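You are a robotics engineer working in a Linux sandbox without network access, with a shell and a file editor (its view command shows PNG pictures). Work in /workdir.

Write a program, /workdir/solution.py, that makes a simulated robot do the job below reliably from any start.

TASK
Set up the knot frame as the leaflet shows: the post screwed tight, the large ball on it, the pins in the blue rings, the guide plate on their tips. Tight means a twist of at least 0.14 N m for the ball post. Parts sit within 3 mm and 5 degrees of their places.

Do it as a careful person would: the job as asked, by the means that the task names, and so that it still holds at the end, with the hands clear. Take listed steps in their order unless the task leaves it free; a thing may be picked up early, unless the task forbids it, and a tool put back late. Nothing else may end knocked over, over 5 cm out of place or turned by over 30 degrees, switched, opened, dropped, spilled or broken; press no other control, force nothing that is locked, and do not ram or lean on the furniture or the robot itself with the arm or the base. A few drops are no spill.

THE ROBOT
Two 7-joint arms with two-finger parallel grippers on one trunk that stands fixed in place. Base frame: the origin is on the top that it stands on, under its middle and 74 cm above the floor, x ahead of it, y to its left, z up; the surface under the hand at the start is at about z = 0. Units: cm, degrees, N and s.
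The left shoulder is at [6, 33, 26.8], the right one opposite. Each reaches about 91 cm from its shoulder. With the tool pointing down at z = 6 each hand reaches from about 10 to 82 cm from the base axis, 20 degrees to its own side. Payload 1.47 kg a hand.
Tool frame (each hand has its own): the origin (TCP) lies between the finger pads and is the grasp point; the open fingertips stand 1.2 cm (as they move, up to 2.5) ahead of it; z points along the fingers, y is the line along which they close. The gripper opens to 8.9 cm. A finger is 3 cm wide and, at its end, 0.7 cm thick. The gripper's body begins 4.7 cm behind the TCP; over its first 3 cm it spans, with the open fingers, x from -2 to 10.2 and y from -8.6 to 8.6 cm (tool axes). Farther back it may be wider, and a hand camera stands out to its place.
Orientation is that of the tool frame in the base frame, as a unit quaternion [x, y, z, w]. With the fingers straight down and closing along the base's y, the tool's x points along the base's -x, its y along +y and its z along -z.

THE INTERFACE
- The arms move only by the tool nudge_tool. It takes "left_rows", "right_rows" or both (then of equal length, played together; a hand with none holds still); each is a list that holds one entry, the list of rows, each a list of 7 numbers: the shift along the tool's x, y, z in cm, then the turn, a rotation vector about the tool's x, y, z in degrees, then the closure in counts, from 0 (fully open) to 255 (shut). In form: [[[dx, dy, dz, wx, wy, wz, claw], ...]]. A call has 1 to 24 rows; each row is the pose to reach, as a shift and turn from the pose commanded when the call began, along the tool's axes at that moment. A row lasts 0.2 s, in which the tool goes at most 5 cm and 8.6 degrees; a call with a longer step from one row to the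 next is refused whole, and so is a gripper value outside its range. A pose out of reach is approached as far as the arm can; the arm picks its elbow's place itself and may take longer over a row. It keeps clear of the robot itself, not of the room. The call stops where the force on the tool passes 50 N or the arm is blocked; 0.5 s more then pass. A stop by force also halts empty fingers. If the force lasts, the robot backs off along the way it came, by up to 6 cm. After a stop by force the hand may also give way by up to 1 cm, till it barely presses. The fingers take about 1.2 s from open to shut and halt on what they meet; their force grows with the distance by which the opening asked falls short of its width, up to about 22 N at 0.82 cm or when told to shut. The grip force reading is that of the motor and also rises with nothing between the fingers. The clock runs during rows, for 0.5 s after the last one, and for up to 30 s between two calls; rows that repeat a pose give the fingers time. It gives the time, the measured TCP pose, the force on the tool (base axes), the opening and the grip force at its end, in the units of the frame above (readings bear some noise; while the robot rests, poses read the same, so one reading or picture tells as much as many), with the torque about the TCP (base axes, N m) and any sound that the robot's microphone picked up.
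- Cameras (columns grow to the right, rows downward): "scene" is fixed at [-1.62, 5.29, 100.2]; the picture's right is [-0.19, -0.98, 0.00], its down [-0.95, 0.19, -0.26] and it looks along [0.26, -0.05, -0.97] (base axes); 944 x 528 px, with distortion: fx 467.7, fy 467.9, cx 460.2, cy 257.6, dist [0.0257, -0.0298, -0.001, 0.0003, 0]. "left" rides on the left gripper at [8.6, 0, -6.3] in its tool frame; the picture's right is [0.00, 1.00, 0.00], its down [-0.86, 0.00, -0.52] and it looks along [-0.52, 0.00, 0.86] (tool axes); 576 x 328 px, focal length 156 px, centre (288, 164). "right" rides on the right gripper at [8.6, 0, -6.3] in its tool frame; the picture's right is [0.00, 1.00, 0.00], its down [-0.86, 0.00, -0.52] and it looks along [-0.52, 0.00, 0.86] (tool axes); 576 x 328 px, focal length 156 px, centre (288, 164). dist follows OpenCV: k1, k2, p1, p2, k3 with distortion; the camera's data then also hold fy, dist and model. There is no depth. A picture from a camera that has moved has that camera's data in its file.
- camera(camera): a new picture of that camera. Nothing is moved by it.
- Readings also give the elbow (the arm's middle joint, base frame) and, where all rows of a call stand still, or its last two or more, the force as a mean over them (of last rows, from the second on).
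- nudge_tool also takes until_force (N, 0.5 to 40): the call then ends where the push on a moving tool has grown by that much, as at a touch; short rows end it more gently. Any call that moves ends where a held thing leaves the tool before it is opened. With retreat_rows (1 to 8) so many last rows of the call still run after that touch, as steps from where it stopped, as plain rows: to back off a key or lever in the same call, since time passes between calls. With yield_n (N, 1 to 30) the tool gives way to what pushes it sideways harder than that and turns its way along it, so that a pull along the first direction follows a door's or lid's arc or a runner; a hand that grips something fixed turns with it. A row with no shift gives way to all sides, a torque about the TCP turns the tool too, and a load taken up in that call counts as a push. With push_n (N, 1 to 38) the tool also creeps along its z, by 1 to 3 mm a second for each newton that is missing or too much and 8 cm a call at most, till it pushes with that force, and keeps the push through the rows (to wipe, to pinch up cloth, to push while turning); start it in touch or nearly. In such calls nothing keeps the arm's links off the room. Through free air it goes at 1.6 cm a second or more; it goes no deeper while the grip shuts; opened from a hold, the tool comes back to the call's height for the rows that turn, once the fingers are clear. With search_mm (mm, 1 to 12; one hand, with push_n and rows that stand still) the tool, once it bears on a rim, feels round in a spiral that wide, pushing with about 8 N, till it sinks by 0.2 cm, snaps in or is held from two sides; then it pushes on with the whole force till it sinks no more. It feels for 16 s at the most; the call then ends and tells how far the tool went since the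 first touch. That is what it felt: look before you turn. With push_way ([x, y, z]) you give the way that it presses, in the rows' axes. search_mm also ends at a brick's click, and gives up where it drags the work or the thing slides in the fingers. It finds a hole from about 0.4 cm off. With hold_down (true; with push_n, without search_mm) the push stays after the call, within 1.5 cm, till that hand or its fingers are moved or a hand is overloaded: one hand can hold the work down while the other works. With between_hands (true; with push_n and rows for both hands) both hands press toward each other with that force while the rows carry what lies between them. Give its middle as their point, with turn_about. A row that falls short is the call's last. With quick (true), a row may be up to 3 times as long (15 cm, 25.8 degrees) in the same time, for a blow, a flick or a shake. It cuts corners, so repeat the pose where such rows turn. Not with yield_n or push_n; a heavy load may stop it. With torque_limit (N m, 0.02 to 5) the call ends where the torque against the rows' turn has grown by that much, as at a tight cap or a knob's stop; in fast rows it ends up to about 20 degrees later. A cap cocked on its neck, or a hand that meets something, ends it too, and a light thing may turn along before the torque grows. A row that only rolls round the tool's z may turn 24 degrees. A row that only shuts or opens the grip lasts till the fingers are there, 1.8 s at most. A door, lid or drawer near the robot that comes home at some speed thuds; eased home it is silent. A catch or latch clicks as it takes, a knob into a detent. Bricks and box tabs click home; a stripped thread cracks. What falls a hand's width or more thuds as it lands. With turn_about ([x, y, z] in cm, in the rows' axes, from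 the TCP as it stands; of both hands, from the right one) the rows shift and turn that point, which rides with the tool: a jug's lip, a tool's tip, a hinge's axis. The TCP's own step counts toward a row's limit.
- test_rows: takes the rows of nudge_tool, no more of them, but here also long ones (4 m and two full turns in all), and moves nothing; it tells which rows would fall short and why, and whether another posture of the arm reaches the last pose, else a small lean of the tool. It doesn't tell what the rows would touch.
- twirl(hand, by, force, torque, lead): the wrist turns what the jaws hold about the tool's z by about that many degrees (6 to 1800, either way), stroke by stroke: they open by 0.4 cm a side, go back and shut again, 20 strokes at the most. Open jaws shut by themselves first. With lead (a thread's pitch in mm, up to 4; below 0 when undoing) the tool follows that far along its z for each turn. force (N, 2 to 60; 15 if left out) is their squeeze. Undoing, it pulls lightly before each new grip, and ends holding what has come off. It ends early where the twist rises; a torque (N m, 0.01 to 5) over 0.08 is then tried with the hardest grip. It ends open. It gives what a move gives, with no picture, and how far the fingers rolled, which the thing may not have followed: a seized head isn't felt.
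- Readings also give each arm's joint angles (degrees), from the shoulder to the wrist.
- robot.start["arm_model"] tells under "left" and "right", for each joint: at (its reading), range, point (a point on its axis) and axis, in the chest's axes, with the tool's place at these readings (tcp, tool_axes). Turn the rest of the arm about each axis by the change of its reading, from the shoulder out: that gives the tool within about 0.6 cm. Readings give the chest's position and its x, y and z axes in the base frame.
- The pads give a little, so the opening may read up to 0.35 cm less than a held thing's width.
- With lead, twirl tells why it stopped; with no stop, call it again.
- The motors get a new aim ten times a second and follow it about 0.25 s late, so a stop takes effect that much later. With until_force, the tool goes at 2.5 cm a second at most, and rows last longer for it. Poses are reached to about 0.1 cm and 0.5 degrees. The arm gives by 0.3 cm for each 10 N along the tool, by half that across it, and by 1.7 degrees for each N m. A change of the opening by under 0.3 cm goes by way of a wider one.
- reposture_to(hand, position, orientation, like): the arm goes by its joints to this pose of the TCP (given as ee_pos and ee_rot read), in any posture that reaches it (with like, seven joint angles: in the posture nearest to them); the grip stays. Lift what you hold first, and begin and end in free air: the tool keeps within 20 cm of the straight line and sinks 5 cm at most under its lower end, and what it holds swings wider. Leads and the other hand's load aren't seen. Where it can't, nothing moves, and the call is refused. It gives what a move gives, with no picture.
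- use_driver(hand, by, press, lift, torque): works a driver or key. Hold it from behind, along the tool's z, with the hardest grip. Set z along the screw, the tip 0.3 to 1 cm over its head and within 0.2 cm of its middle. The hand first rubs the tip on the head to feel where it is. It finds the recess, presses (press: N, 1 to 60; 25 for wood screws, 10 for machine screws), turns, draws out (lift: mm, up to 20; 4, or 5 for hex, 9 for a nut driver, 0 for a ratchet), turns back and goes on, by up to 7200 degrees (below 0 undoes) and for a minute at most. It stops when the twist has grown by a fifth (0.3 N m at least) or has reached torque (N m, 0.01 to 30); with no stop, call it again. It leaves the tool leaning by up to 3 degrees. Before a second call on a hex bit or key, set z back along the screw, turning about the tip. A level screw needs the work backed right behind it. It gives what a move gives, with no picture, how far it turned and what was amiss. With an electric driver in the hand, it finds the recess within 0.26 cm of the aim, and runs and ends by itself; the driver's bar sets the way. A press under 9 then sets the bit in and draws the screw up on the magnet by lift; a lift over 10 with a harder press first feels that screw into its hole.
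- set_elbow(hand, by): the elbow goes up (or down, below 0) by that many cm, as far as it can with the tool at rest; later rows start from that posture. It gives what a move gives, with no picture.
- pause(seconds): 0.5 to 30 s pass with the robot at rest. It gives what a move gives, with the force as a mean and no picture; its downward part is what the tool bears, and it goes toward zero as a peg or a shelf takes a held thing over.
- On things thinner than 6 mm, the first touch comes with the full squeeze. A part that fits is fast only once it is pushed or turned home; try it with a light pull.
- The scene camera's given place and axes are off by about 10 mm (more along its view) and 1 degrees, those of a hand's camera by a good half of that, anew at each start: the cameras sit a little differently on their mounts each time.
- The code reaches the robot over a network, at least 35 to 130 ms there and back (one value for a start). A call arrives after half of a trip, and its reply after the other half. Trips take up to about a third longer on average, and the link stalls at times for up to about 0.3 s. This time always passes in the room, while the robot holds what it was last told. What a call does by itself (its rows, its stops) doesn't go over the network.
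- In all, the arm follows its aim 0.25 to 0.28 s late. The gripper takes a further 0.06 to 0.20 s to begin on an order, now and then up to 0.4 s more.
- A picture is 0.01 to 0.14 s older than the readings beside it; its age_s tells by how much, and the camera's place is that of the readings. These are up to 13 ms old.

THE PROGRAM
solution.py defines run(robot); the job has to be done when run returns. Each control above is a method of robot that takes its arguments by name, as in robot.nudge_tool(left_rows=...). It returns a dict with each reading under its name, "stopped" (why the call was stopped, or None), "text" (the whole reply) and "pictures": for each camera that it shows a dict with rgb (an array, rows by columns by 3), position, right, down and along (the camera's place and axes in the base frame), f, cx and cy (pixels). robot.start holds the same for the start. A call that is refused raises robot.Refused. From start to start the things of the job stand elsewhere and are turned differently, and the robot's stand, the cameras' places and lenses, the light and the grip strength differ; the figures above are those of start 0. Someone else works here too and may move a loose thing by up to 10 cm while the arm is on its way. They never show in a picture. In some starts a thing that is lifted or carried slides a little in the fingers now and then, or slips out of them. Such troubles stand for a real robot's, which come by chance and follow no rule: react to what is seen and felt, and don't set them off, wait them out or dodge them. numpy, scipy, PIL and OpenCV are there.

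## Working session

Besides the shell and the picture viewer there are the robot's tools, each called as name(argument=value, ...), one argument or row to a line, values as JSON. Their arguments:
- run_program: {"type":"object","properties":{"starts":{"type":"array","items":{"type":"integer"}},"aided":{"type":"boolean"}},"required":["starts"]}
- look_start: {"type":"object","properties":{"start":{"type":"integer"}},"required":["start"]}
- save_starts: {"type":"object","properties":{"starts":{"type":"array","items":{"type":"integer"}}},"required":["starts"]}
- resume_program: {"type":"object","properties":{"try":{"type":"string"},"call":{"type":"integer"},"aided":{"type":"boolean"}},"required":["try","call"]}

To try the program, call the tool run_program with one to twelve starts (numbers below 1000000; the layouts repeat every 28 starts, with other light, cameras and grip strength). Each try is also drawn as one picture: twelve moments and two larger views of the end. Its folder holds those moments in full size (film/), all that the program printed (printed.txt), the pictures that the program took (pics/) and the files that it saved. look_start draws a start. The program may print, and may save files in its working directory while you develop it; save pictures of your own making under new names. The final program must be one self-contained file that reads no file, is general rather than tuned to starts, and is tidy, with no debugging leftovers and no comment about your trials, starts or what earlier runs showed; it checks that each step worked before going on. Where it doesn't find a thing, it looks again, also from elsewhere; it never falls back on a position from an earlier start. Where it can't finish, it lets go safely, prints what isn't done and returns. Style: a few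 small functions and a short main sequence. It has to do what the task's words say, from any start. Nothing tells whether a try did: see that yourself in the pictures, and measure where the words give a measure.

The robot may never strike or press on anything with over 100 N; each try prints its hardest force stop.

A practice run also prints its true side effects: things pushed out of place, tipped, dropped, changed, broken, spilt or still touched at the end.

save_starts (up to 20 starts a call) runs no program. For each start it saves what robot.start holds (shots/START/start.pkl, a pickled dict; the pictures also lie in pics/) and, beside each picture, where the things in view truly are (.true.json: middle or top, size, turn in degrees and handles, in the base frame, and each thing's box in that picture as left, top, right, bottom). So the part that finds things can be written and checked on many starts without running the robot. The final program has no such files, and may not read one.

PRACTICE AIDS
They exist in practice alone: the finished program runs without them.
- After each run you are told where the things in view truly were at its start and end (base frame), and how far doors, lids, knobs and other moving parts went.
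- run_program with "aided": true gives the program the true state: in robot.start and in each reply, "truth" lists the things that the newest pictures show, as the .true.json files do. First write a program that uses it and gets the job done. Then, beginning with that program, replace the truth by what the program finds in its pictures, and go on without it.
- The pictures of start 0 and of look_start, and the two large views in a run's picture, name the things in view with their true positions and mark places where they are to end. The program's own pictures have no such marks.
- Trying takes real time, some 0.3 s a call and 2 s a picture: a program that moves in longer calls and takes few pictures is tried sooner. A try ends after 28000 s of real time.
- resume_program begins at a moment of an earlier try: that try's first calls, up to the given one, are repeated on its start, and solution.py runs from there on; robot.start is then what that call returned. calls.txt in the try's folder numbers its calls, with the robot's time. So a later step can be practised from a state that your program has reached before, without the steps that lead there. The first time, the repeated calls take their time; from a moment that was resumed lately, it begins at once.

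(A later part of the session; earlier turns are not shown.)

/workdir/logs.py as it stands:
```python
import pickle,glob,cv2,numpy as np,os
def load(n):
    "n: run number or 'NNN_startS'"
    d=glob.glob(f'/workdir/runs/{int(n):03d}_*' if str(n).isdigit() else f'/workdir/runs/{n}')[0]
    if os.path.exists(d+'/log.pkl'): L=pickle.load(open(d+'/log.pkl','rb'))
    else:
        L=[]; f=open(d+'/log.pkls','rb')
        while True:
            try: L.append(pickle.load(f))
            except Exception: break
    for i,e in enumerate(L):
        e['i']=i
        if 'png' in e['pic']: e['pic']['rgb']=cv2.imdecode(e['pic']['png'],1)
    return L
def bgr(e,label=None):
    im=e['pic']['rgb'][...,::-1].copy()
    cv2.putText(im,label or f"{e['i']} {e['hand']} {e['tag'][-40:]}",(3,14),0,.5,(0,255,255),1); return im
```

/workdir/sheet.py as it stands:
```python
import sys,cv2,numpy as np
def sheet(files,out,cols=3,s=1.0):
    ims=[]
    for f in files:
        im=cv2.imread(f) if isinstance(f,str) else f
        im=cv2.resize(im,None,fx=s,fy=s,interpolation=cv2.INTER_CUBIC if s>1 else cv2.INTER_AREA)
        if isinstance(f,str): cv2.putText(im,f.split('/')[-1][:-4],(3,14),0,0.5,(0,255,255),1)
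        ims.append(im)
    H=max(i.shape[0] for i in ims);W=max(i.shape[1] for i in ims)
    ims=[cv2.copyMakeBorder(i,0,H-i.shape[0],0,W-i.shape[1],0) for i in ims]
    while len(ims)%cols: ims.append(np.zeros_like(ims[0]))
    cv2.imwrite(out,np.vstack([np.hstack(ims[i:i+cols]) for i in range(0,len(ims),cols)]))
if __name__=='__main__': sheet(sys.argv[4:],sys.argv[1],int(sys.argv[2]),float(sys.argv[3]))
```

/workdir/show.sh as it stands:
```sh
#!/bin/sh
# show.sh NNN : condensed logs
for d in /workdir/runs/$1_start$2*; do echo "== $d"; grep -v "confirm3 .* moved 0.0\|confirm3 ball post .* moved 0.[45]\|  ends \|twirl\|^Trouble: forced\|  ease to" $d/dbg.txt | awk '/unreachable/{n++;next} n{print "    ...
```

```bash
cd /workdir && ./show.sh 018 7 130 | head -120
```

```text
== /workdir/runs/018_start7
[76] SURVEY -0.13 0.46 0.15 -0.35 0.61 0.28 | 0.78 0.16 1.09 -0.61 0.25 0.05 |
    base .04 -.05 yaw -.1;  rack -.00 -.04 yaw .1; block -.02 .07 -.05 yaw .1;  post -.01 -.06;  ball -.00 -.07; plate -.04 .09 ya
[76] PICK pin block at 28.38 20.87 1.25 right yaw -113 lean 0,0 open 8.2 room 3.0
[119]     stop 28.24 4.03 3.98 aim 28.25 4.05 3.75 gap 5.58 
[140] PICK ball post at 17.69 -9.16 1.60 right yaw -150 lean 0,0 open 4.8 room 2.3
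[165] FORCED DROP ball post 28.27 4.09 9.05
[198]     signs 0.01 0 
[198]   locate ball post True [0.54, 0.57, 0.43, 0.46, 0.72, 0.5, -0.09] 30.58 6.16 4.70 tilt 88 err -0.02 -0.04 -0.10 tilt 88.0/8
[211]   locate ball post True [0.82, 0.47, 0.19, 0.82] 30.60 6.19 4.70 tilt 87 err 0 -0.01 -0.10 tilt 86.9/89 head 46/-42.0
[225] PICK ball post at 30.60 6.19 4.70 left yaw 46 lean -0,45 open 4.8 room 1.3
[234]     signs 0.03 0 
[238]     signs 0 0 
[238]   confirm1 ball post 0.93 moved 0.17 err -0.14 -0.05 -0.10 tilt 86.9/89 head 45/-42.0
[241]     signs 0 0 
[241]   confirm1 ball post 0.93 moved 0.18 err -0.01 0.08 -0.10 tilt 86.9/89 head 46/-42.0
[245]   grip 0.90 change -0.01 0 -0.29 err 0.10 -0.01 -0.40 tilt 87.2/89 head 45/-43.0
[249]   grip 0.89 change -0.02 0 -0.02 err 0.20 0.22 0.02 tilt 0.5/2
[255]     stop 26.76 2.34 7.83 aim 26.78 2.42 6.80 gap 2.15 
[259]     stop 26.71 2.44 7.82 aim 26.81 2.46 6.80 gap 2.15 
[263]     stop 26.80 2.50 7.79 aim 26.83 2.50 6.80 gap 2.15 
[267]     stop 26.93 2.52 7.81 aim 26.85 2.47 6.80 gap 2.15 
[271]     stop 26.85 2.43 7.80 aim 26.86 2.42 6.80 gap 2.15 
[275]     stop 26.65 2.53 7.82 aim 26.70 2.55 6.80 gap 2.15 
[279]     stop 26.78 2.54 7.81 aim 26.77 2.62 6.80 gap 2.15 
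[283]     stop 26.87 2.37 7.82 aim 26.89 2.36 6.80 gap 2.15 
[287]     stop 26.62 2.33 7.81 aim 26.67 2.37 6.80 gap 2.15 
[291]     stop 26.78 2.48 7.83 aim 26.78 2.48 6.80 gap 2.15 
[295]     stop 26.80 2.71 7.80 aim 26.84 2.63 6.80 gap 2.15 
[299]     stop 26.94 2.29 7.80 aim 26.86 2.27 6.80 gap 2.15 
[304]     stop 26.62 2.34 7.82 aim 26.60 2.43 6.80 gap 2.15 
[307]     stop 26.75 2.26 7.83 aim 26.78 2.26 6.80 gap 2.15 
[312]     stop 26.76 2.66 7.80 aim 26.71 2.65 6.80 gap 2.15 
[316]     stop 26.51 2.56 7.84 aim 26.53 2.46 6.80 gap 2.15 
[321]     stop 27.00 2.38 7.80 aim 27.01 2.40 6.80 gap 2.15 
[325]     stop 26.96 2.61 7.82 aim 26.90 2.61 6.80 gap 2.15 
[329]     stop 26.62 2.50 7.81 aim 26.60 2.47 6.80 gap 2.15 
[333]     stop 26.74 2.40 7.82 aim 26.76 2.38 6.80 gap 2.15 
[337]     stop 26.71 2.56 7.82 aim 26.65 2.66 6.80 gap 2.15 
[342]     stop 26.81 2.30 7.83 aim 26.82 2.26 6.80 gap 2.15 
[346]     stop 26.63 2.71 7.81 aim 26.63 2.66 6.80 gap 2.15 
[350]     stop 26.46 2.42 7.82 aim 26.49 2.43 6.80 gap 2.15 
[354]     stop 27.07 2.66 7.71 aim 27.03 2.53 6.80 gap 2.15 
[359]     stop 26.81 1.99 7.84 aim 26.86 2.17 6.80 gap 2.15 
[364]     stop 26.90 2.52 7.82 aim 26.89 2.60 6.80 gap 2.15 
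[368]     stop 26.98 2.39 7.80 aim 26.89 2.24 6.80 gap 2.15 
[372]     stop 26.78 2.14 7.82 aim 26.85 2.16 6.80 gap 2.15 
[376]     stop 26.73 2.13 7.80 aim 26.63 2.19 6.80 gap 2.15 
Trouble: the ball post does not go in
[381]   grip 0.91 change -0.02 -0.01 0 err 0.22 0.26 0.03 tilt 0.7/2
[390]   grip 0.91 change 0.01 0.02 -0.01 err -0.20 -0.29 0.06
[398]     stop 37.53 22.56 2.87 aim 37.50 22.48 2.62 gap 2.15 
[432]   locate ball post True [0.79, 0.47, 0.5, 0.43, 0.79, 0.79, 0.79] 36.24 21.30 1.60 tilt 0 err -0.06 0 0
[445]   locate ball post True [0.58, 0.43, 0.43, 0.31, 0.53, 0.51, 0.95] 36.25 21.26 1.60 tilt 0 err -0.05 -0.04 0
[445] PICK ball post at 36.25 21.26 1.60 left yaw 150 lean 0,0 open 4.8 room 3.0
[477]     stop 28.43 3.94 8.01 aim 28.38 3.92 7.15 gap 2.21 
[481]     stop 28.27 3.97 7.26 aim 28.34 3.94 7.15 gap 2.21 
[503] PICK ball post at 28.28 3.98 5.80 left yaw 128 lean 0,-0 open 3.6 room 1.5
[648] PICK large ball at 33.40 -6.07 1.90 left yaw -105 lean 0,-15 open 6.4 room 1.0
[668]   confirm1 large ball 0.56 moved 0.01 err 0 -0.09 0
[684]     stop 28.64 3.79 10.08 aim 28.67 3.88 9.86 gap 3.73 
[706] PICK pin at 26.50 -9.23 6.15 left yaw 150 lean 0,0 open 3.4 room 2.5
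[715]   confirm1 pin 0.38 moved 0 err 0 -0.03 -0.05
[731] FORCED DROP pin 26.15 2.05 12.03
[774]   locate pin True [0.89, 0.87, 0.91, 0.79, 0.92, 0.76] 9.79 14.74 0.40 tilt 90 err 0.19 -0.26 0 tilt 90.0/90 head 50/139.0
[805]   locate pin True [0.89] 10.07 15.08 0.40 tilt 90 err 0.47 0.08 0 tilt 90.0/90 head 51/139.0
   (37 unreachable)
[835] PICK pin at 10.07 15.08 0.40 right yaw -129 lean 0,0 open 3.4 room 3.0
[846]   confirm1 pin 0.89 moved 0.45 err 0.70 0.48 0 tilt 90.0/90 head 51/139.0
[849]   confirm1 pin 0.92 moved 0.23 err 0.86 0.63 0 tilt 90.0/90 head 52/139.0
[858]   grip 0.91 change 0 0 0 err 0.70 0.85 -0.04 tilt 89.9/90 head 49/139.0
[864]   grip 0.92 change 0 0 0 err 0.84 0.65 -0.06 tilt 89.9/90 head 40/130.0
[924]   locate pin True [0.89, 0.89, 0.9, 0.89, 0.75, 0.89] 35.39 19.86 0.40 tilt 90 err 0.19 -0.24 0 tilt 90.0/90 head 39/130.0
[941]   locate pin True [0.93] 35.46 19.95 0.40 tilt 90 err 0.26 -0.15 0 tilt 90.0/90 head 40/130.0
[941] PICK pin at 35.46 19.95 0.40 left yaw -140 lean 0,-30 open 3.4 room 3.0
[957]   confirm1 pin 0.83 moved 0.71 err 0.83 0.43 0 tilt 90.0/90 head 39/130.0
[962]   grip 0.90 change 0 0 0 err 0.69 0.50 -0.03 tilt 90.0/90 head 39/128.0
[971]   grip 0.96 change 0 0 0 err 0.02 -0.04 0.88
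[978]     stop 23.99 0.68 13.23 aim 23.99 0.65 10.93 gap 0.79 
[982]     stop 23.91 0.67 13.21 aim 23.94 0.64 10.93 gap 0.79 
[986]     stop 23.98 0.54 13.22 aim 23.99 0.57 10.93 gap 0.79 
[990]     stop 23.90 0.64 13.19 aim 23.87 0.63 10.93 gap 0.79 
[994]     stop 23.98 0.61 13.18 aim 24.03 0.63 10.93 gap 0.79 
[998]     stop 24.02 0.78 13.20 aim 23.97 0.78 10.93 gap 0.79 
[1002]     stop 23.90 0.77 13.20 aim 23.87 0.73 10.93 gap 0.79 
[1006]     stop 24.08 0.61 13.19 aim 24.07 0.64 10.93 gap 0.79 
[1010]     stop 23.81 0.51 13.21 aim 23.84 0.59 10.93 gap 0.79 
[1013]     stop 23.85 0.64 13.17 aim 23.77 0.66 10.93 gap 0.79 
[1018]     stop 24.05 0.77 13.18 aim 24.14 0.75 10.93 gap 0.79 
[1022]     stop 23.80 0.72 13.19 aim 23.79 0.70 10.93 gap 0.79 
[1026]     stop 23.96 0.50 13.18 aim 23.92 0.50 10.93 gap 0.79 
[1030]     stop 24.13 0.61 13.17 aim 24.16 0.68 10.93 gap 0.79 
[1034]     stop 23.87 0.97 13.16 aim 23.90 0.90 10.93 gap 0.79 
[1038]     stop 23.79 0.58 13.18 aim 23.73 0.61 10.93 gap 0.79 
[1042]     stop 24.04 0.52 13.17 aim 24.06 0.46 10.93 gap 0.79 
[1047]     stop 24.25 0.69 13.16 aim 24.16 0.72 10.93 gap 0.79 
[1051]     stop 23.77 0.77 13.18 aim 23.80 0.83 10.93 gap 0.79 
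[1055]     stop 24.14 0.94 13.17 aim 23.97 0.88 10.93 gap 0.79 
[1059]     stop 23.86 0.91 13.11 aim 23.91 0.85 10.93 gap 0.79 
[1066]     stop 23.88 0.31 11.22 aim 23.88 0.38 10.93 gap 0.79 
[1086] PICK pin at 30.03 -11.10 6.15 left yaw 150 lean 0,0 open 3.4 room 2.5
[1111] FORCED DROP pin 26.66 1.75 21.84
[1141]   locate pin True [0.45, 0.61, 0.0, -0.01, 0.8, 0.49] 24.46 -4.15 0.40 tilt 90 err 0.26 -0.05 0 tilt 90.0/90 head 159/-116.
[1157]   locate pin True [0.82] 23.89 -4.35 0.40 tilt 90 err -0.31 -0.25 0 tilt 90.0/90 head 158/-116.0
[1157] PICK pin at 23.89 -4.35 0.40 left yaw 158 lean -0,15 open 3.4 room 1.6
[1165]     signs -0.03 0.02 
[1165]   confirm1 pin 0.81 moved 0.63 err 0.87 0.34 0 tilt 90.0/90 head 160/69.0
[1169]     signs -0.05 0.03 
[1169]   confirm1 pin 0.91 moved 0.60 err -0.38 -0.39 0 tilt 90.0/90 head 160/-116.0
[1172]   confirm1 pin 0.91 moved 0.94 err 0.49 -0.74 0 tilt 90.0/90 head 160/-116.0
Trouble: the pin is not in the fingers
[1216]     signs -0.02 -0.04 
[1216]   locate pin True [0.42, 0.36, 0.55, 0.71, 0.65, 0.67] 21.88 -2.44 4.55 tilt 137 err -0.62 1.86 4.15 tilt 137.0/90 head 169
[1230]   locate pin True [0.61] 21.96 -2.45 4.09 tilt 44 err -0.54 1.85 3.69 tilt 43.7/90 head -2/65.0
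[1230] PICK pin at 21.96 -2.45 4.09 left yaw 178 lean 0,0 open 3.4 room 0.9
[1238]     signs 0 0 
[1238]   confirm1 pin 0.94 moved 0.62 err -0.84 1.86 3.15 tilt 43.7/90 head -3/65.0
[1241]     signs -0.01 0 
[1241]   confirm1 pin 0.94 moved 1.33 err -1.61 1.87 2.07 tilt 43.7/90 head -3/65.0
[1245]   confirm1 pin 0.77 LOST err -1.61 1.87 2.07 tilt 43.7/90 head -3/65.0
```

```bash
cd /workdir && ./show.sh 018 13 130 | head -120
```

```text
== /workdir/runs/018_start13
[87] SURVEY 0.33 0.32 0.29 -0.20 0.04 -0.83 | 0.10 0 -0.25 0.21 -0.39 -0.27 |
    base .03 -.03 -.00 yaw -.0;  rack -.00 -.07 -.00 yaw -.1; block .07 -.05 yaw .2;  post .04 -.00;  ball .08 .05; plate .02 .04 
[87] PICK pin block at 20.50 4.87 1.25 right yaw -89 lean 0,0 open 8.2 room 3.0
[106]   confirm1 pin block -0.01 LOST err 3.62 9.31 -0.05 yaw 2.2
Trouble: the pin block does not lie as it did
[122]   locate pin block True [0.79, 0.79, 0.22, 0.37, 0.26, 0.27, -0.0] 16.86 -4.50 1.25 tilt 0 err -0.04 0 -0.05 yaw -0.2
[138]   locate pin block True [0.87, 0.87, 0.87, 0.31, 0.3, 0.16, 0.87] 16.84 -4.48 1.25 tilt 0 err -0.06 0.02 -0.05 yaw -0.2
[138] PICK pin block at 16.84 -4.48 1.25 right yaw 179 lean 0,-0 open 8.2 room 3.0
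[177]     stop 28.27 -11.04 4.07 aim 28.17 -10.93 3.78 gap 5.61 
[198] PICK ball post at 31.24 0.10 1.60 right yaw -90 lean 0,0 open 4.8 room 2.7
[221] FORCED DROP ball post 28.32 -10.83 9.22
[254]     signs 0.01 0 
[254]   locate ball post True [0.84, 0.84, 0.83, -0.06] 34.19 -1.65 1.10 tilt 90 err -0.01 0.05 0 tilt 90.0/89 head -41/-130.0
[269]   locate ball post True [0.96, 0.96, 0.96, 0.96] 34.18 -1.72 1.10 tilt 90 err -0.02 -0.02 0 tilt 90.0/89 head -43/-130.0
[269] PICK ball post at 34.18 -1.72 1.10 right yaw 137 lean 0,-30 open 2.9 room 0.2
[276]     signs 0 0 
[280]     signs -0.01 0 
[283]     signs -0.02 0 
[324] PICK ball post at 28.31 -11.01 5.83 right yaw -135 lean 0,0 open 3.6 room 1.5
[478] PICK large ball at 40.18 -2.55 1.90 right yaw -135 lean 0,0 open 6.4 room 3.0
[532] PICK pin at 26.51 -24.24 6.15 right yaw 150 lean 0,0 open 3.4 room 2.5
[558] FORCED DROP pin 26.14 -13.09 11.67
[594]   locate pin True [0.8, 0.38, 0.82, 0.55, 0.33, 0.4] 32.46 -16.74 1.62 tilt 86 err 0.06 -0.04 0.02 tilt 86.3/90 head -0/90.0
[609]   locate pin True [0.91] 32.51 -16.69 1.59 tilt 91 err 0.11 0.01 -0.01 tilt 90.6/90 head 0/90.0
[609] PICK pin at 32.51 -16.69 1.59 right yaw -180 lean -0,-30 open 3.4 room 1.0
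[622]   confirm1 pin 0.95 moved 0.50 err -0.39 0 0 tilt 90.6/90 head -0/90.0
[625]   confirm1 pin 0.95 moved 0.30 err -0.68 0 0 tilt 90.6/90 head -0/90.0
[634]   grip 0.90 change 0 0 0 err -0.65 -0.06 0.02 tilt 90.6/90 head 1/89.0
[643]   grip 0.96 change 0 0 0 err -0.02 -0.01 -0.59
[674] PICK pin at 30.03 -26.13 6.15 right yaw 150 lean 0,0 open 3.4 room 2.5
[700] FORCED DROP pin 29.02 -22.89 15.51
[737]   locate pin True [0.86, 0.76, 0.85, 0.72, 0.59, 0.0] 32.80 -21.40 1.85 tilt 77 err -0.20 -0.60 0.25 tilt 77.1/104 head -121
[754]   locate pin True [0.76] 33.14 -20.96 1.83 tilt 102 err 0.14 -0.16 0.23 tilt 101.8/104 head 58/170.0
[769] PICK pin at 33.14 -20.96 1.83 left yaw -122 lean -0,-30 open 3.4 room 0.5
[777]   confirm1 pin 0.95 moved 0.24 err 0.22 0.07 0.23 tilt 101.8/104 head 60/170.0
[781]   confirm1 pin 0.95 moved 0.18 err 0.25 0.25 0.23 tilt 101.8/104 head 60/170.0
[789]   grip 0.94 change 0 0 0 err 0.27 0.45 0.20 tilt 101.8/104 head 59/166.0
[803]   grip 0.91 change 0 0 0 err 0.24 0.26 0.44 tilt 0.2/2
[810]     stop 31.49 -7.85 10.27 aim 31.46 -7.90 8.51 gap 0.79 
[814]     stop 31.43 -7.95 10.40 aim 31.44 -7.93 8.51 gap 0.79 
[855] PICK pin at 33.56 -28.01 6.15 right yaw 150 lean 0,0 open 3.4 room 2.5
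[862]   confirm1 pin 0.35 moved 0 err -0.04 -0.11 -0.05
[878] FORCED DROP pin 26.82 -13.89 21.41
[928]     signs -0.02 -0.04 
[928]   locate pin True [0.17, 0.4, 0.46, 0.53, 0.27, 0.0] 28.16 -26.17 5.93 tilt 154 err -0.14 -3.37 3.43 tilt 154.3/68 head -128
[943]   locate pin False [0.35]   err -0.14 -3.37 3.43 tilt 154.3/68 head -128/-30.0
[970]   locate pin True [0.0, 0.0, 0.0, 0.0, 0.43, 0.51] 30.33 -13.02 6.95 tilt 0 err 0.03 -4.02 -0.05
[985]   locate pin False [-0.2]   err 0.03 -4.02 -0.05
[1012]   locate pin True [0.0, 0.0, 0.0, -0.05, 0.0, 0.04] 28.33 -13.02 6.95 tilt 0 err -1.97 -4.02 -0.05
[1027]   locate pin False [-0.48]   err -1.97 -4.02 -0.05
Trouble: the pin is nowhere to be seen
[1059]   locate pin False [0.33, 0.15, 0.43, 0.04, 0.22, 0.13]   err -1.97 -4.02 -0.05
[1087]   locate pin True [0.0, 0.0, 0.0, 0.59, 0.02, 0.0] 30.33 -13.02 6.95 tilt 0 err 0.03 -4.02 -0.05
[1103]   locate pin False [-0.26]   err 0.03 -4.02 -0.05
[1130]   locate pin True [0.03, 0.02, 0.0, -0.77, -0.02, 0.01] 28.33 -13.02 6.95 tilt 0 err -1.97 -4.02 -0.05
[1146]   locate pin False [-0.53]   err -1.97 -4.02 -0.05
Trouble: the pin is nowhere to be seen
[1178]     signs -0.02 -0.04 
[1178]   locate pin True [0.15, 0.49, 0.38, -0.38, 0.54, 0.43] 28.02 -26.37 5.80 tilt 150 err -0.28 -3.57 3.30 tilt 150.2/68 head 
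   (5 unreachable)
[1188]   locate pin True [0.66] 28.17 -26.15 6.21 tilt 34 err -0.13 -3.35 3.71 tilt 34.3/68 head 52/-30.0
[1202] PICK pin at 28.17 -26.15 6.21 right yaw -128 lean 0,-30 open 3.4 room 3.0
[1208]   confirm1 pin 0.59 LOST err -0.13 -3.35 3.71 tilt 34.3/68 head 52/-30.0
Trouble: the pin does not lie as it did
[1259]   locate pin False [0.34, 0.25, -0.86, 0.13, 0.04, 0.26]   err -0.13 -3.35 3.71 tilt 34.3/68 head 52/-30.0
[1286]   locate pin True [0.0, -0.48, 0.02, -0.23, 0.0, 0.02] 26.33 -13.01 6.95 tilt 0 err 0.03 -4.01 -0.05
[1301]   locate pin True [-0.45] 26.33 -13.01 6.95 tilt 0 err 0.03 -4.01 -0.05
[1301] PICK pin at 37.09 -29.89 6.15 right yaw 150 lean 0,0 open 3.4 room 3.0
[1326] FORCED DROP pin 34.91 -24.31 16.12
[1377]   locate pin True [0.3, 0.64, 0.42, 0.29, 0.52, 0.68] 39.72 -21.66 4.46 tilt 34 err -0.18 3.24 2.86 tilt 34.3/104 head -155
[1405]   locate pin False [0.34]   err -0.18 3.24 2.86 tilt 34.3/104 head -155/169.0
[1416]   locate pin True [0.05, 0.0, 0.52, 0.0, 0.0, 0.2] 30.33 -13.02 6.95 tilt 0 err 0.03 -4.02 -0.05
[1431]   locate pin False [-0.27]   err 0.03 -4.02 -0.05
[1458]     signs 0 0 
[1458]   locate pin True [0.03, 0.03, 0.84, 0.0, 0.0, 0.15] 40.70 -15.95 5.36 tilt 48 err 0.80 8.95 3.76 tilt 48.5/104 head 112/16
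[1486]   locate pin False [0.38]   err 0.80 8.95 3.76 tilt 48.5/104 head 112/169.0
Trouble: the pin is nowhere to be seen
[1531]   locate pin True [0.51, 0.42, 0.48, 0.14, 0.6, 0.44] 39.91 -21.13 5.10 tilt 33 err 0.01 3.77 3.50 tilt 32.6/104 head -165/
[1560]   locate pin False [0.41]   err 0.01 3.77 3.50 tilt 32.6/104 head -165/169.0
[1571]   locate pin True [0.5, -0.08, 0.0, 0.22, 0.0, 0.0] 30.33 -13.02 6.95 tilt 0 err 0.03 -4.02 -0.05
[1587]   locate pin False [-0.19]   err 0.03 -4.02 -0.05
[1614]   locate pin True [0.0, 0.0, 0.02, 0.0, 0.02, 0.0] 28.33 -13.02 6.95 tilt 0 err -1.97 -4.02 -0.05
[1630]   locate pin False [0.01]   err -1.97 -4.02 -0.05
Trouble: the pin is nowhere to be seen
[1664]   locate pin True [0.04, 0.66, 0.08, 0.13, 0.19, 0.0] 29.25 -21.71 5.86 tilt 10 err 0.95 1.09 3.36 tilt 10.3/68 head 10/-30
[1679]   locate pin False [-0.62]   err 0.95 1.09 3.36 tilt 10.3/68 head 10/-30.0
[1707]   locate pin True [0.57, -0.28, 0.0, 0.56, 0.0, 0.0] 30.33 -13.02 6.95 tilt 0 err 0.03 -4.02 -0.05
[1722]   locate pin False [-0.3]   err 0.03 -4.02 -0.05
[1749]   locate pin True [0.04, 0.04, 0.04, 0.08, 0.0, 0.0] 28.33 -13.02 6.95 tilt 0 err -1.97 -4.02 -0.05
[1764]   locate pin False [-0.24]   err -1.97 -4.02 -0.05
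Trouble: the pin is nowhere to be seen
[1798]   locate pin True [-0.55, -0.21, 0.5, 0.06, 0.0, 0.13] 28.11 -26.49 6.05 tilt 149 err -0.19 -3.69 3.55 tilt 149.2/68 head -
   (4 unreachable)
[1815]   locate pin True [0.61] 28.88 -25.38 8.15 tilt 33 err 0.58 -2.58 5.65 tilt 32.9/68 head 52/-30.0
[1829] PICK pin at 28.88 -25.38 8.15 right yaw -128 lean -0,-30 open 3.4 room 3.0
[1836]   confirm1 pin 0.26 LOST err 0.58 -2.58 5.65 tilt 32.9/68 head 52/-30.0
Trouble: the pin does not lie as it did
[1887]   locate pin True [0.01, 0.01, 0.01, 0.0, -0.14, 0.64] 29.15 -21.67 5.48 tilt 168 err 0.85 1.13 2.98 tilt 167.5/68 head -15
   (2 unreachable)
[1902]   locate pin False [-0.73]   err 0.85 1.13 2.98 tilt 167.5/68 head -151/-30.0
[1930]   locate pin True [0.5, 0.0, 0.09, 0.0, 0.0, -0.07] 30.33 -13.02 6.95 tilt 0 err 0.03 -4.02 -0.05
[1945]   locate pin False [-0.26]   err 0.03 -4.02 -0.05
[1972]     signs 0 0 
[1972]   locate pin True [0.0, -0.02, 0.75, 0.01, 0.0, 0.0] 30.78 -7.30 6.07 tilt 32 err 0.48 1.70 -0.93 tilt 32.3/0
[1988]   locate pin False [0.19]   err 0.48 1.70 -0.93 tilt 32.3/0
Trouble: the pin is nowhere to be seen
Not done: the pins in the blue rings
Not done: the guide plate on their tips
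real 1156
```

```bash
cd /workdir && cat > t20.py <<'E'
from off import *
L=load('018_start13')
for e in L:
    if 880<e['t']<950 or 1330<e['t']<1410: print(e['i'],round(e['t']),e['hand'],e['tag'][-50:],e['tool'][:3,3].round(1),[(np.round(t['centre'],1).tolist(),t['tilt']) for t in e['truth'] if t['name']=='frame pin' and t['tilt']>5])
E
python3 t20.py; ./show.sh 018 7 130 | tail -n +121 | head -30
```

```text
105 887 right run attempt next_step take_stock orbit [ 26.6 -10.1  17.8] [([28.3, -22.8, 2.5], 68)]
106 893 right run attempt next_step take_stock orbit [29.6 -9.6 17.8] [([28.3, -22.8, 2.5], 68)]
107 898 right run attempt next_step take_stock orbit [ 29.  -12.8  17.6] [([28.3, -22.8, 2.5], 68)]
108 918 left take_stock search lookouts retake [ 26.2 -11.4  17.9] [([28.3, -22.8, 2.5], 68)]
109 922 left take_stock search lookouts retake [ 29.3 -12.7  17.8] [([28.3, -22.8, 2.5], 68)]
110 928 left take_stock search lookouts retake [29.6 -9.7 17.6] [([28.3, -22.8, 2.5], 68)]
111 933 left attempt next_step take_stock search orbit [ 29.8 -25.   17.3] [([28.3, -22.8, 2.5], 68)]
112 938 left attempt next_step take_stock search orbit [ 28.8 -28.1  17.3] [([28.3, -22.8, 2.5], 68)]
113 943 left attempt next_step take_stock search orbit [ 26.2 -26.1  17.3] [([28.3, -22.8, 2.5], 68)]
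168 1334 right run attempt next_step take_stock orbit [ 29.1 -12.6  17.9] [([28.3, -22.8, 2.5], 68), ([39.9, -24.9, 1.6], 104)]
169 1340 right run attempt next_step take_stock orbit [29.9 -9.6 17.4] [([28.3, -22.8, 2.5], 68), ([39.9, -24.9, 1.6], 104)]
170 1346 right run attempt next_step take_stock orbit [ 26.4 -10.1  17.8] [([28.3, -22.8, 2.5], 68), ([39.9, -24.9, 1.6], 104)]
171 1367 left take_stock search lookouts retake [ 26.5 -11.3  18.1] [([28.3, -22.8, 2.5], 68), ([39.9, -24.9, 1.6], 104)]
172 1372 left take_stock search lookouts retake [ 29.1 -12.8  17.6] [([28.3, -22.8, 2.5], 68), ([39.9, -24.9, 1.6], 104)]
173 1377 left take_stock search lookouts retake [29.6 -9.7 17.7] [([28.3, -22.8, 2.5], 68), ([39.9, -24.9, 1.6], 104)]
174 1396 right attempt next_step take_stock search orbit [ 39.9 -23.3  15.5] [([28.3, -22.8, 2.5], 68), ([39.9, -24.9, 1.6], 104)]
175 1400 right attempt next_step take_stock search orbit [ 41.6 -21.1  15.5] [([28.3, -22.8, 2.5], 68), ([39.9, -24.9, 1.6], 104)]
176 1405 right attempt next_step take_stock search orbit [ 38.3 -20.1  15.4] [([28.3, -22.8, 2.5], 68), ([39.9, -24.9, 1.6], 104)]
177 1408 right take_stock search lookouts retake [ 33.7 -20.1  31.9] [([28.3, -22.8, 2.5], 68), ([39.9, -24.9, 1.6], 104)]
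Trouble: the pin does not lie as it did
[1283]   locate pin True [0.67, -0.51, -0.02, 0.51, 0.36, 0.64] 27.06 -4.08 5.18 tilt 29 err 2.26 -0.18 4.78 tilt 28.9/90 head 150
[1296]   locate pin False [0.18]   err 2.26 -0.18 4.78 tilt 28.9/90 head 150/66.0
[1321]   locate pin True [-0.08, 0.0, 0.0, 0.01, 0.13, -0.06] 30.31 2.00 6.95 tilt 0 err 5.51 5.90 6.55 tilt 0.0/90 head 0/66.0
[1336]   locate pin False [0.03]   err 5.51 5.90 6.55 tilt 0.0/90 head 0/66.0
[1364]   locate pin True [0.0, 0.25, 0.0, 0.0, 0.43, 0.0] 30.33 6.00 6.95 tilt 0 err 5.53 9.90 6.55 tilt 0.0/90 head 0/66.0
[1378]   locate pin False [-0.69]   err 5.53 9.90 6.55 tilt 0.0/90 head 0/66.0
Trouble: the pin is nowhere to be seen
[1403]   locate pin True [0.65, 0.54, 0.03, 0.62, 0.81, -0.03] 23.12 -3.13 0.40 tilt 90 err 0.62 1.17 0 tilt 90.0/90 head 166/65.0
[1419]   locate pin True [0.79] 23.00 -3.37 0.40 tilt 90 err 0.50 0.93 0 tilt 90.0/90 head 166/65.0
[1419] PICK pin at 23.00 -3.37 0.40 left yaw 166 lean 0,15 open 3.4 room 1.3
[1428]   confirm1 pin 0.91 moved 0.48 err 0.87 0.63 0 tilt 90.0/90 head 165/65.0
[1431]   confirm1 pin 0.91 moved 0.51 err -0.98 -0.01 0 tilt 90.0/90 head 165/66.0
[1435]   confirm1 pin 0.92 moved 0.74 err -0.26 -0.19 0 tilt 90.0/90 head 163/66.0
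[1440]   grip 0.92 change 0 0 0 err 1.78 -0.11 -0.02 tilt 90.0/90 head 163/69.0
[1450]   grip 0.50 change 0 0 0 err -0.19 0.25 -1.77 tilt 0.2/176 head 17/144.0
[1480] PICK pin at 33.57 -12.97 6.15 left yaw 150 lean 0,0 open 3.4 room 2.5
[1505] FORCED DROP pin 30.61 1.97 16.80
[1541]   locate pin True [0.88, 0.82, 0.83, 0.82, 0.82, 0.27] 36.87 2.87 0.40 tilt 90 err 0.07 -0.43 0 tilt 90.0/90 head 66/-25.0
[1557]   locate pin True [0.91] 37.14 3.20 0.40 tilt 90 err 0.34 -0.10 0 tilt 90.0/90 head 65/-25.0
[1557] PICK pin at 37.14 3.20 0.40 left yaw 65 lean 0,30 open 3.4 room 0.9
[1570]     signs -0.04 -0.06 
[1570]   confirm1 pin 0.93 moved 0.19 err 0.22 0.04 0 tilt 90.0/90 head 65/-25.0
Trouble: the pin is not in the fingers
[1610]   locate pin True [0.86, 0.85, 0.84, 0.83, 0.81, 0.88] 37.01 3.20 0.40 tilt 90 err 0.21 -0.10 0 tilt 90.0/90 head 66/-25.0
[1626]   locate pin True [0.9] 37.14 3.20 0.40 tilt 90 err 0.34 -0.10 0 tilt 90.0/90 head 65/-25.0
[1626] PICK pin at 37.14 3.20 0.40 left yaw -115 lean -0,-30 open 3.4 room 0.9
[1632]     signs -0.02 -0.01 
[1632]   confirm1 pin 0.68 moved 0.39 err 0.41 0.28 0 tilt 90.0/90 head 64/-25.0
[1636]     signs 0.01 -0.01 
```

```bash
cd /workdir && cat > t20.py <<'E'
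from off import *
L=load('018_start13')
sheet([bgr(L[i]) for i in (108,109,110,111,112,113,174,175,176)],'v/a.png',3,1.0)
E
python3 t20.py; ./show.sh 018 7 130 | tail -n +151 | head -40
```

```text
[1636]   confirm1 pin 0.64 moved 0.32 err 0.55 0.57 0 tilt 90.0/90 head 64/-25.0
Trouble: the pin is not in the fingers
[1679]   locate pin True [0.87, 0.84, 0.82, 0.88, 0.84, 0.37] 37.04 3.25 0.40 tilt 90 err 0.24 -0.05 0 tilt 90.0/90 head 66/-25.0
[1695]   locate pin True [0.9] 36.90 2.75 0.40 tilt 90 err 0.10 -0.55 0 tilt 90.0/90 head 66/-25.0
[1695] PICK pin at 36.90 2.75 0.40 left yaw 66 lean 0,30 open 2.1 room 0.8
[1707]   confirm1 pin 0.93 moved 0.58 err 0.16 0.03 0 tilt 90.0/90 head 66/-25.0
Trouble: the pin is not in the fingers
[1749]   locate pin True [0.87, 0.86, 0.74, 0.74, 0.87, 0.75] 37.09 3.28 0.40 tilt 90 err 0.29 -0.02 0 tilt 90.0/90 head 66/-25.0
[1764]   locate pin True [0.92] 36.91 2.80 0.40 tilt 90 err 0.11 -0.50 0 tilt 90.0/90 head 65/-25.0
[1764] PICK pin at 36.91 2.80 0.40 left yaw -115 lean -0,-15 open 2.1 room 0.5
[1770]     signs 0 -0.01 
[1770]   confirm1 pin 0.93 moved 0.77 err 0.35 0.22 0 tilt 90.0/90 head 65/-25.0
[1777]   confirm1 pin 0.90 moved 0.52 err 0.41 0.74 0 tilt 90.0/90 head 65/-25.0
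Trouble: the pin is not in the fingers
[1816]   locate pin True [0.87, 0.68, 0.87, 0.68, 0.78, 0.72] 36.67 3.42 0.40 tilt 90 err 0.27 -0.08 0 tilt 90.0/90 head 66/156.0
[1832]   locate pin True [0.93] 36.50 2.99 0.40 tilt 90 err 0.10 -0.51 0 tilt 90.0/90 head 66/156.0
[1832] PICK pin at 36.50 2.99 0.40 left yaw 66 lean -0,45 open 3.4 room 1.0
[1846]   confirm1 pin 0.89 moved 0.43 err 0.22 -0.09 0 tilt 90.0/90 head 65/156.0
Trouble: the pin is not in the fingers
Not done: the pins in the blue rings
Not done: the guide plate on their tips
real 1156
```

View /workdir/v/a.png

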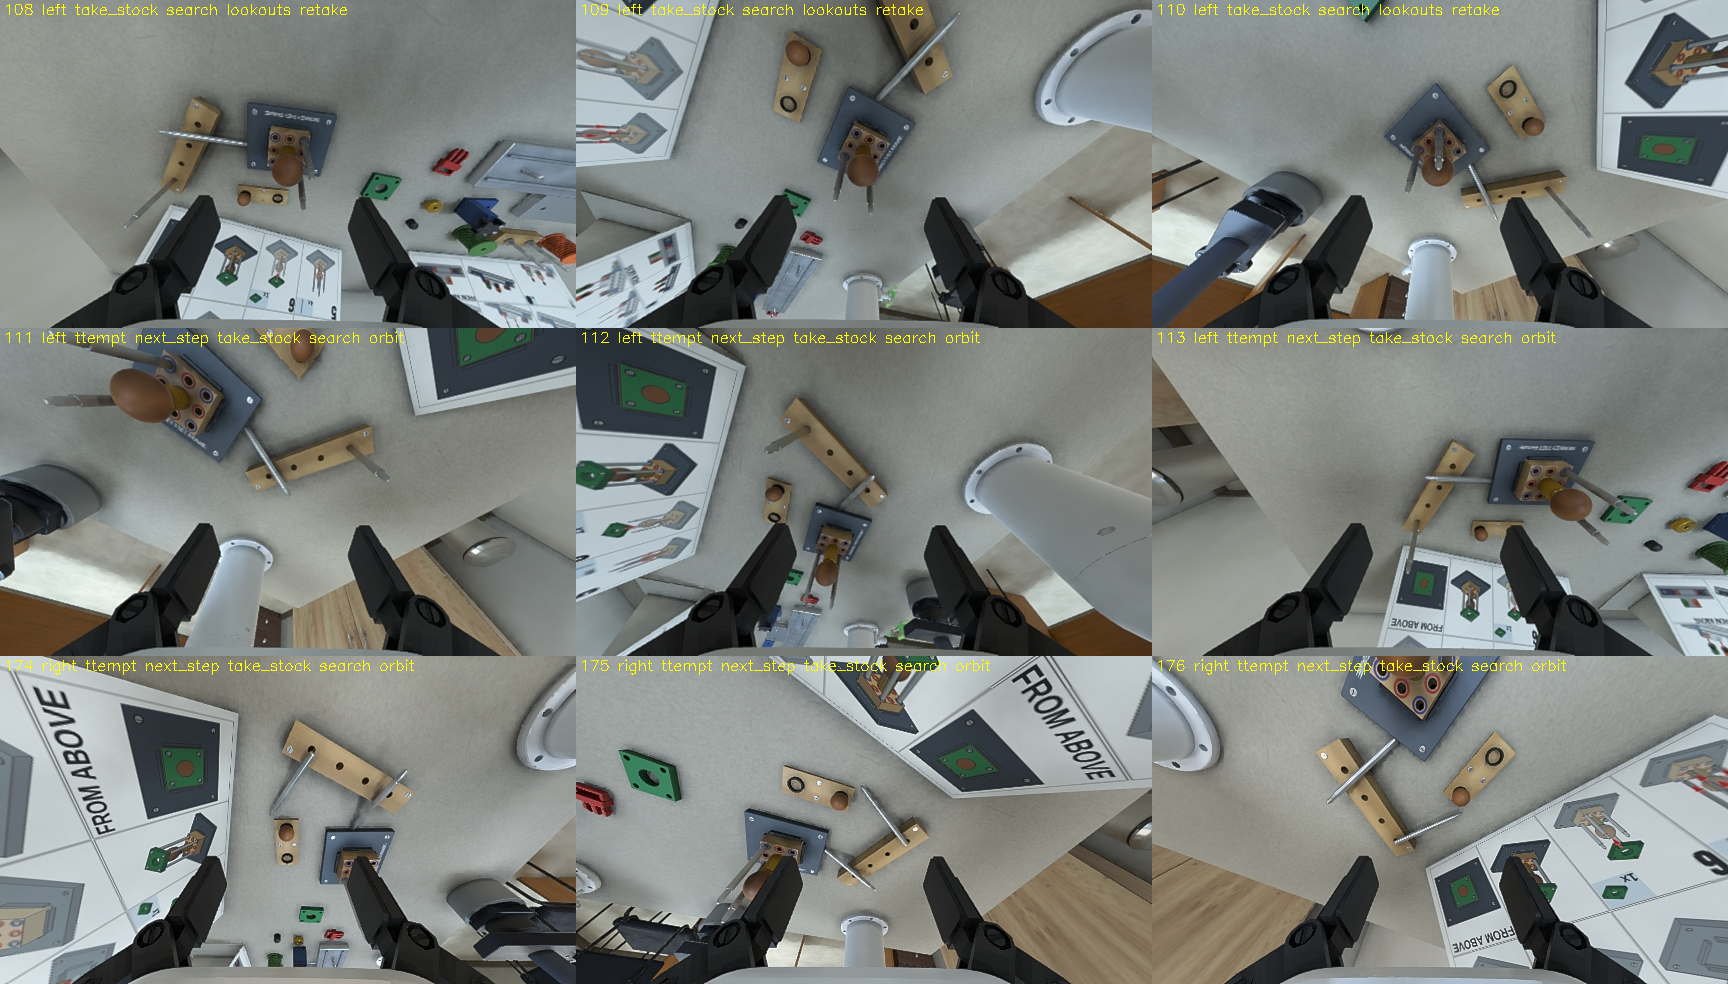

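```bash
cd /workdir && cat > t20.py <<'E'
from off import *
L=load('018_start7')
last=None
for e in L:
    if 950<e['t']<1600:
        p=sorted((np.round(t['centre'],1).tolist(),t['tilt']) for t in e['truth'] if t['name']=='frame pin' and t['centre'][0]<28)
        if p!=last: print(e['i'],round(e['t']),e['tag'][-24:],p)
        last=p
I=[e['i'] for e in L if 1557<e['t']<1571 or 1626<e['t']<1637]
sheet([bgr(L[i]) for i in I],'v/a.png',3,1.0)
E
python3 t20.py; head -c 600 runs/018_start7/calls.txt; grep -n "157[0-9]\.\|156[89]\." runs/018_start7/calls.txt | cut -c1-200; grep -n -B6 -A3 "no free way" runs/018_start9/dbg.txt | cut -c1-170 | head -40
```

```text
97 954 put pick approach []
100 971 ver deliver look_at_grip [([26.4, 2.0, 11.1], 1)]
101 1076 xt_step take_stock orbit [([22.4, -4.5, 0.4], 90)]
107 1120 xt_step take_stock orbit [([22.4, -4.6, 0.4], 90), ([24.2, -4.1, 0.4], 90)]
119 1188 xt_step take_stock orbit [([22.5, -4.3, 0.4], 90), ([24.8, -3.9, 0.4], 90)]
164 1440 ver deliver look_at_grip [([22.7, -4.0, 2.4], 90), ([24.9, -3.8, 0.4], 90)]
165 1450 ver deliver look_at_grip [([24.9, -3.8, 0.4], 90), ([26.6, 5.6, 13.6], 176)]
166 1470 xt_step take_stock orbit [([24.9, -3.8, 0.4], 90), ([26.4, 5.9, 7.0], 179)]
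1 3.2 s nudge_tool
2 6.0 s nudge_tool
3 11.5 s nudge_tool
4 13.9 s nudge_tool
5 16.1 s nudge_tool
6 16.2 s camera
7 21.4 s nudge_tool
8 21.5 s camera
9 24.4 s nudge_tool
10 24.5 s camera
11 25.5 s test_rows
12 27.9 s nudge_tool
13 28.1 s camera
14 28.2 s test_rows
15 32.5 s nudge_tool
16 32.6 s camera
17 32.8 s test_rows
18 37.0 s nudge_tool
19 37.1 s camera
20 42.0 s nudge_tool
21 46.3 s nudge_tool
22 50.7 s nudge_tool
23 55.5 s nudge_tool
24 55.6 s camera
25 60.7 s nudge_tool
26 60.8 s camera
27 63.7 s nudge_tool
28 63.8 s camera
29 64.0 s test_rows
30 66.4 s nudge_tool
31 66.5 s camera
32 6782:782 1568.0 s nudge_tool
783:783 1569.5 s nudge_tool
784:784 1569.6 s camera
785:785 1573.0 s nudge_tool
786:786 1573.1 s camera
787:787 1576.2 s nudge_tool
788:788 1576.3 s camera
789:789 1577.8 s nudge_tool
790:790 1579.7 s nudge_tool
65-[621 v65]     signs 0.05 0.04 
66-[621 v65]   locate pin True [0.88] 14.98 -20.81 0.40 tilt 90 err 0.08 -0.41 0.00 tilt 90.0/90 head 127/-144.0 0.2s
67-[621 v65] PICK pin at 14.98 -20.81 0.40 left yaw 127 lean -0,15 open 3.4 room 3.0 real 441
68-[629 v66]   confirm1 pin 0.93 moved 0.38 err -0.05 -0.05 0.00 tilt 90.0/90 head 126/-144.0
69-[632 v67]   confirm1 pin 0.90 moved 0.17 err 0.10 -0.14 0.00 tilt 90.0/90 head 126/-144.0
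70-[641 v69]   grip 0.81 change 0.00 0.00 0.00 err 0.05 -0.10 0.34 tilt 89.8/86 head 126/-145.0
71:Trouble: there is no free way for the hand
72-[643 v70]   grip 0.81 change 0.00 0.00 0.00 err 0.02 -0.03 0.34 tilt 89.8/86 head 126/-145.0
73:Trouble: there is no free way for the hand
74-[643 v70]     unreachable left 4 29.65 -9.54 15.58 -133 [ 0. -0.]
75-[664 v73]   confirm3 large ball 0.03 LOST err 14.70 17.72 6.78
76-[677 v76]   locate large ball True [0.84, 0.84, 0.84, -0.04] 13.50 -28.75 1.90 tilt 0 err -0.10 -0.05 0.00 0.4s
```

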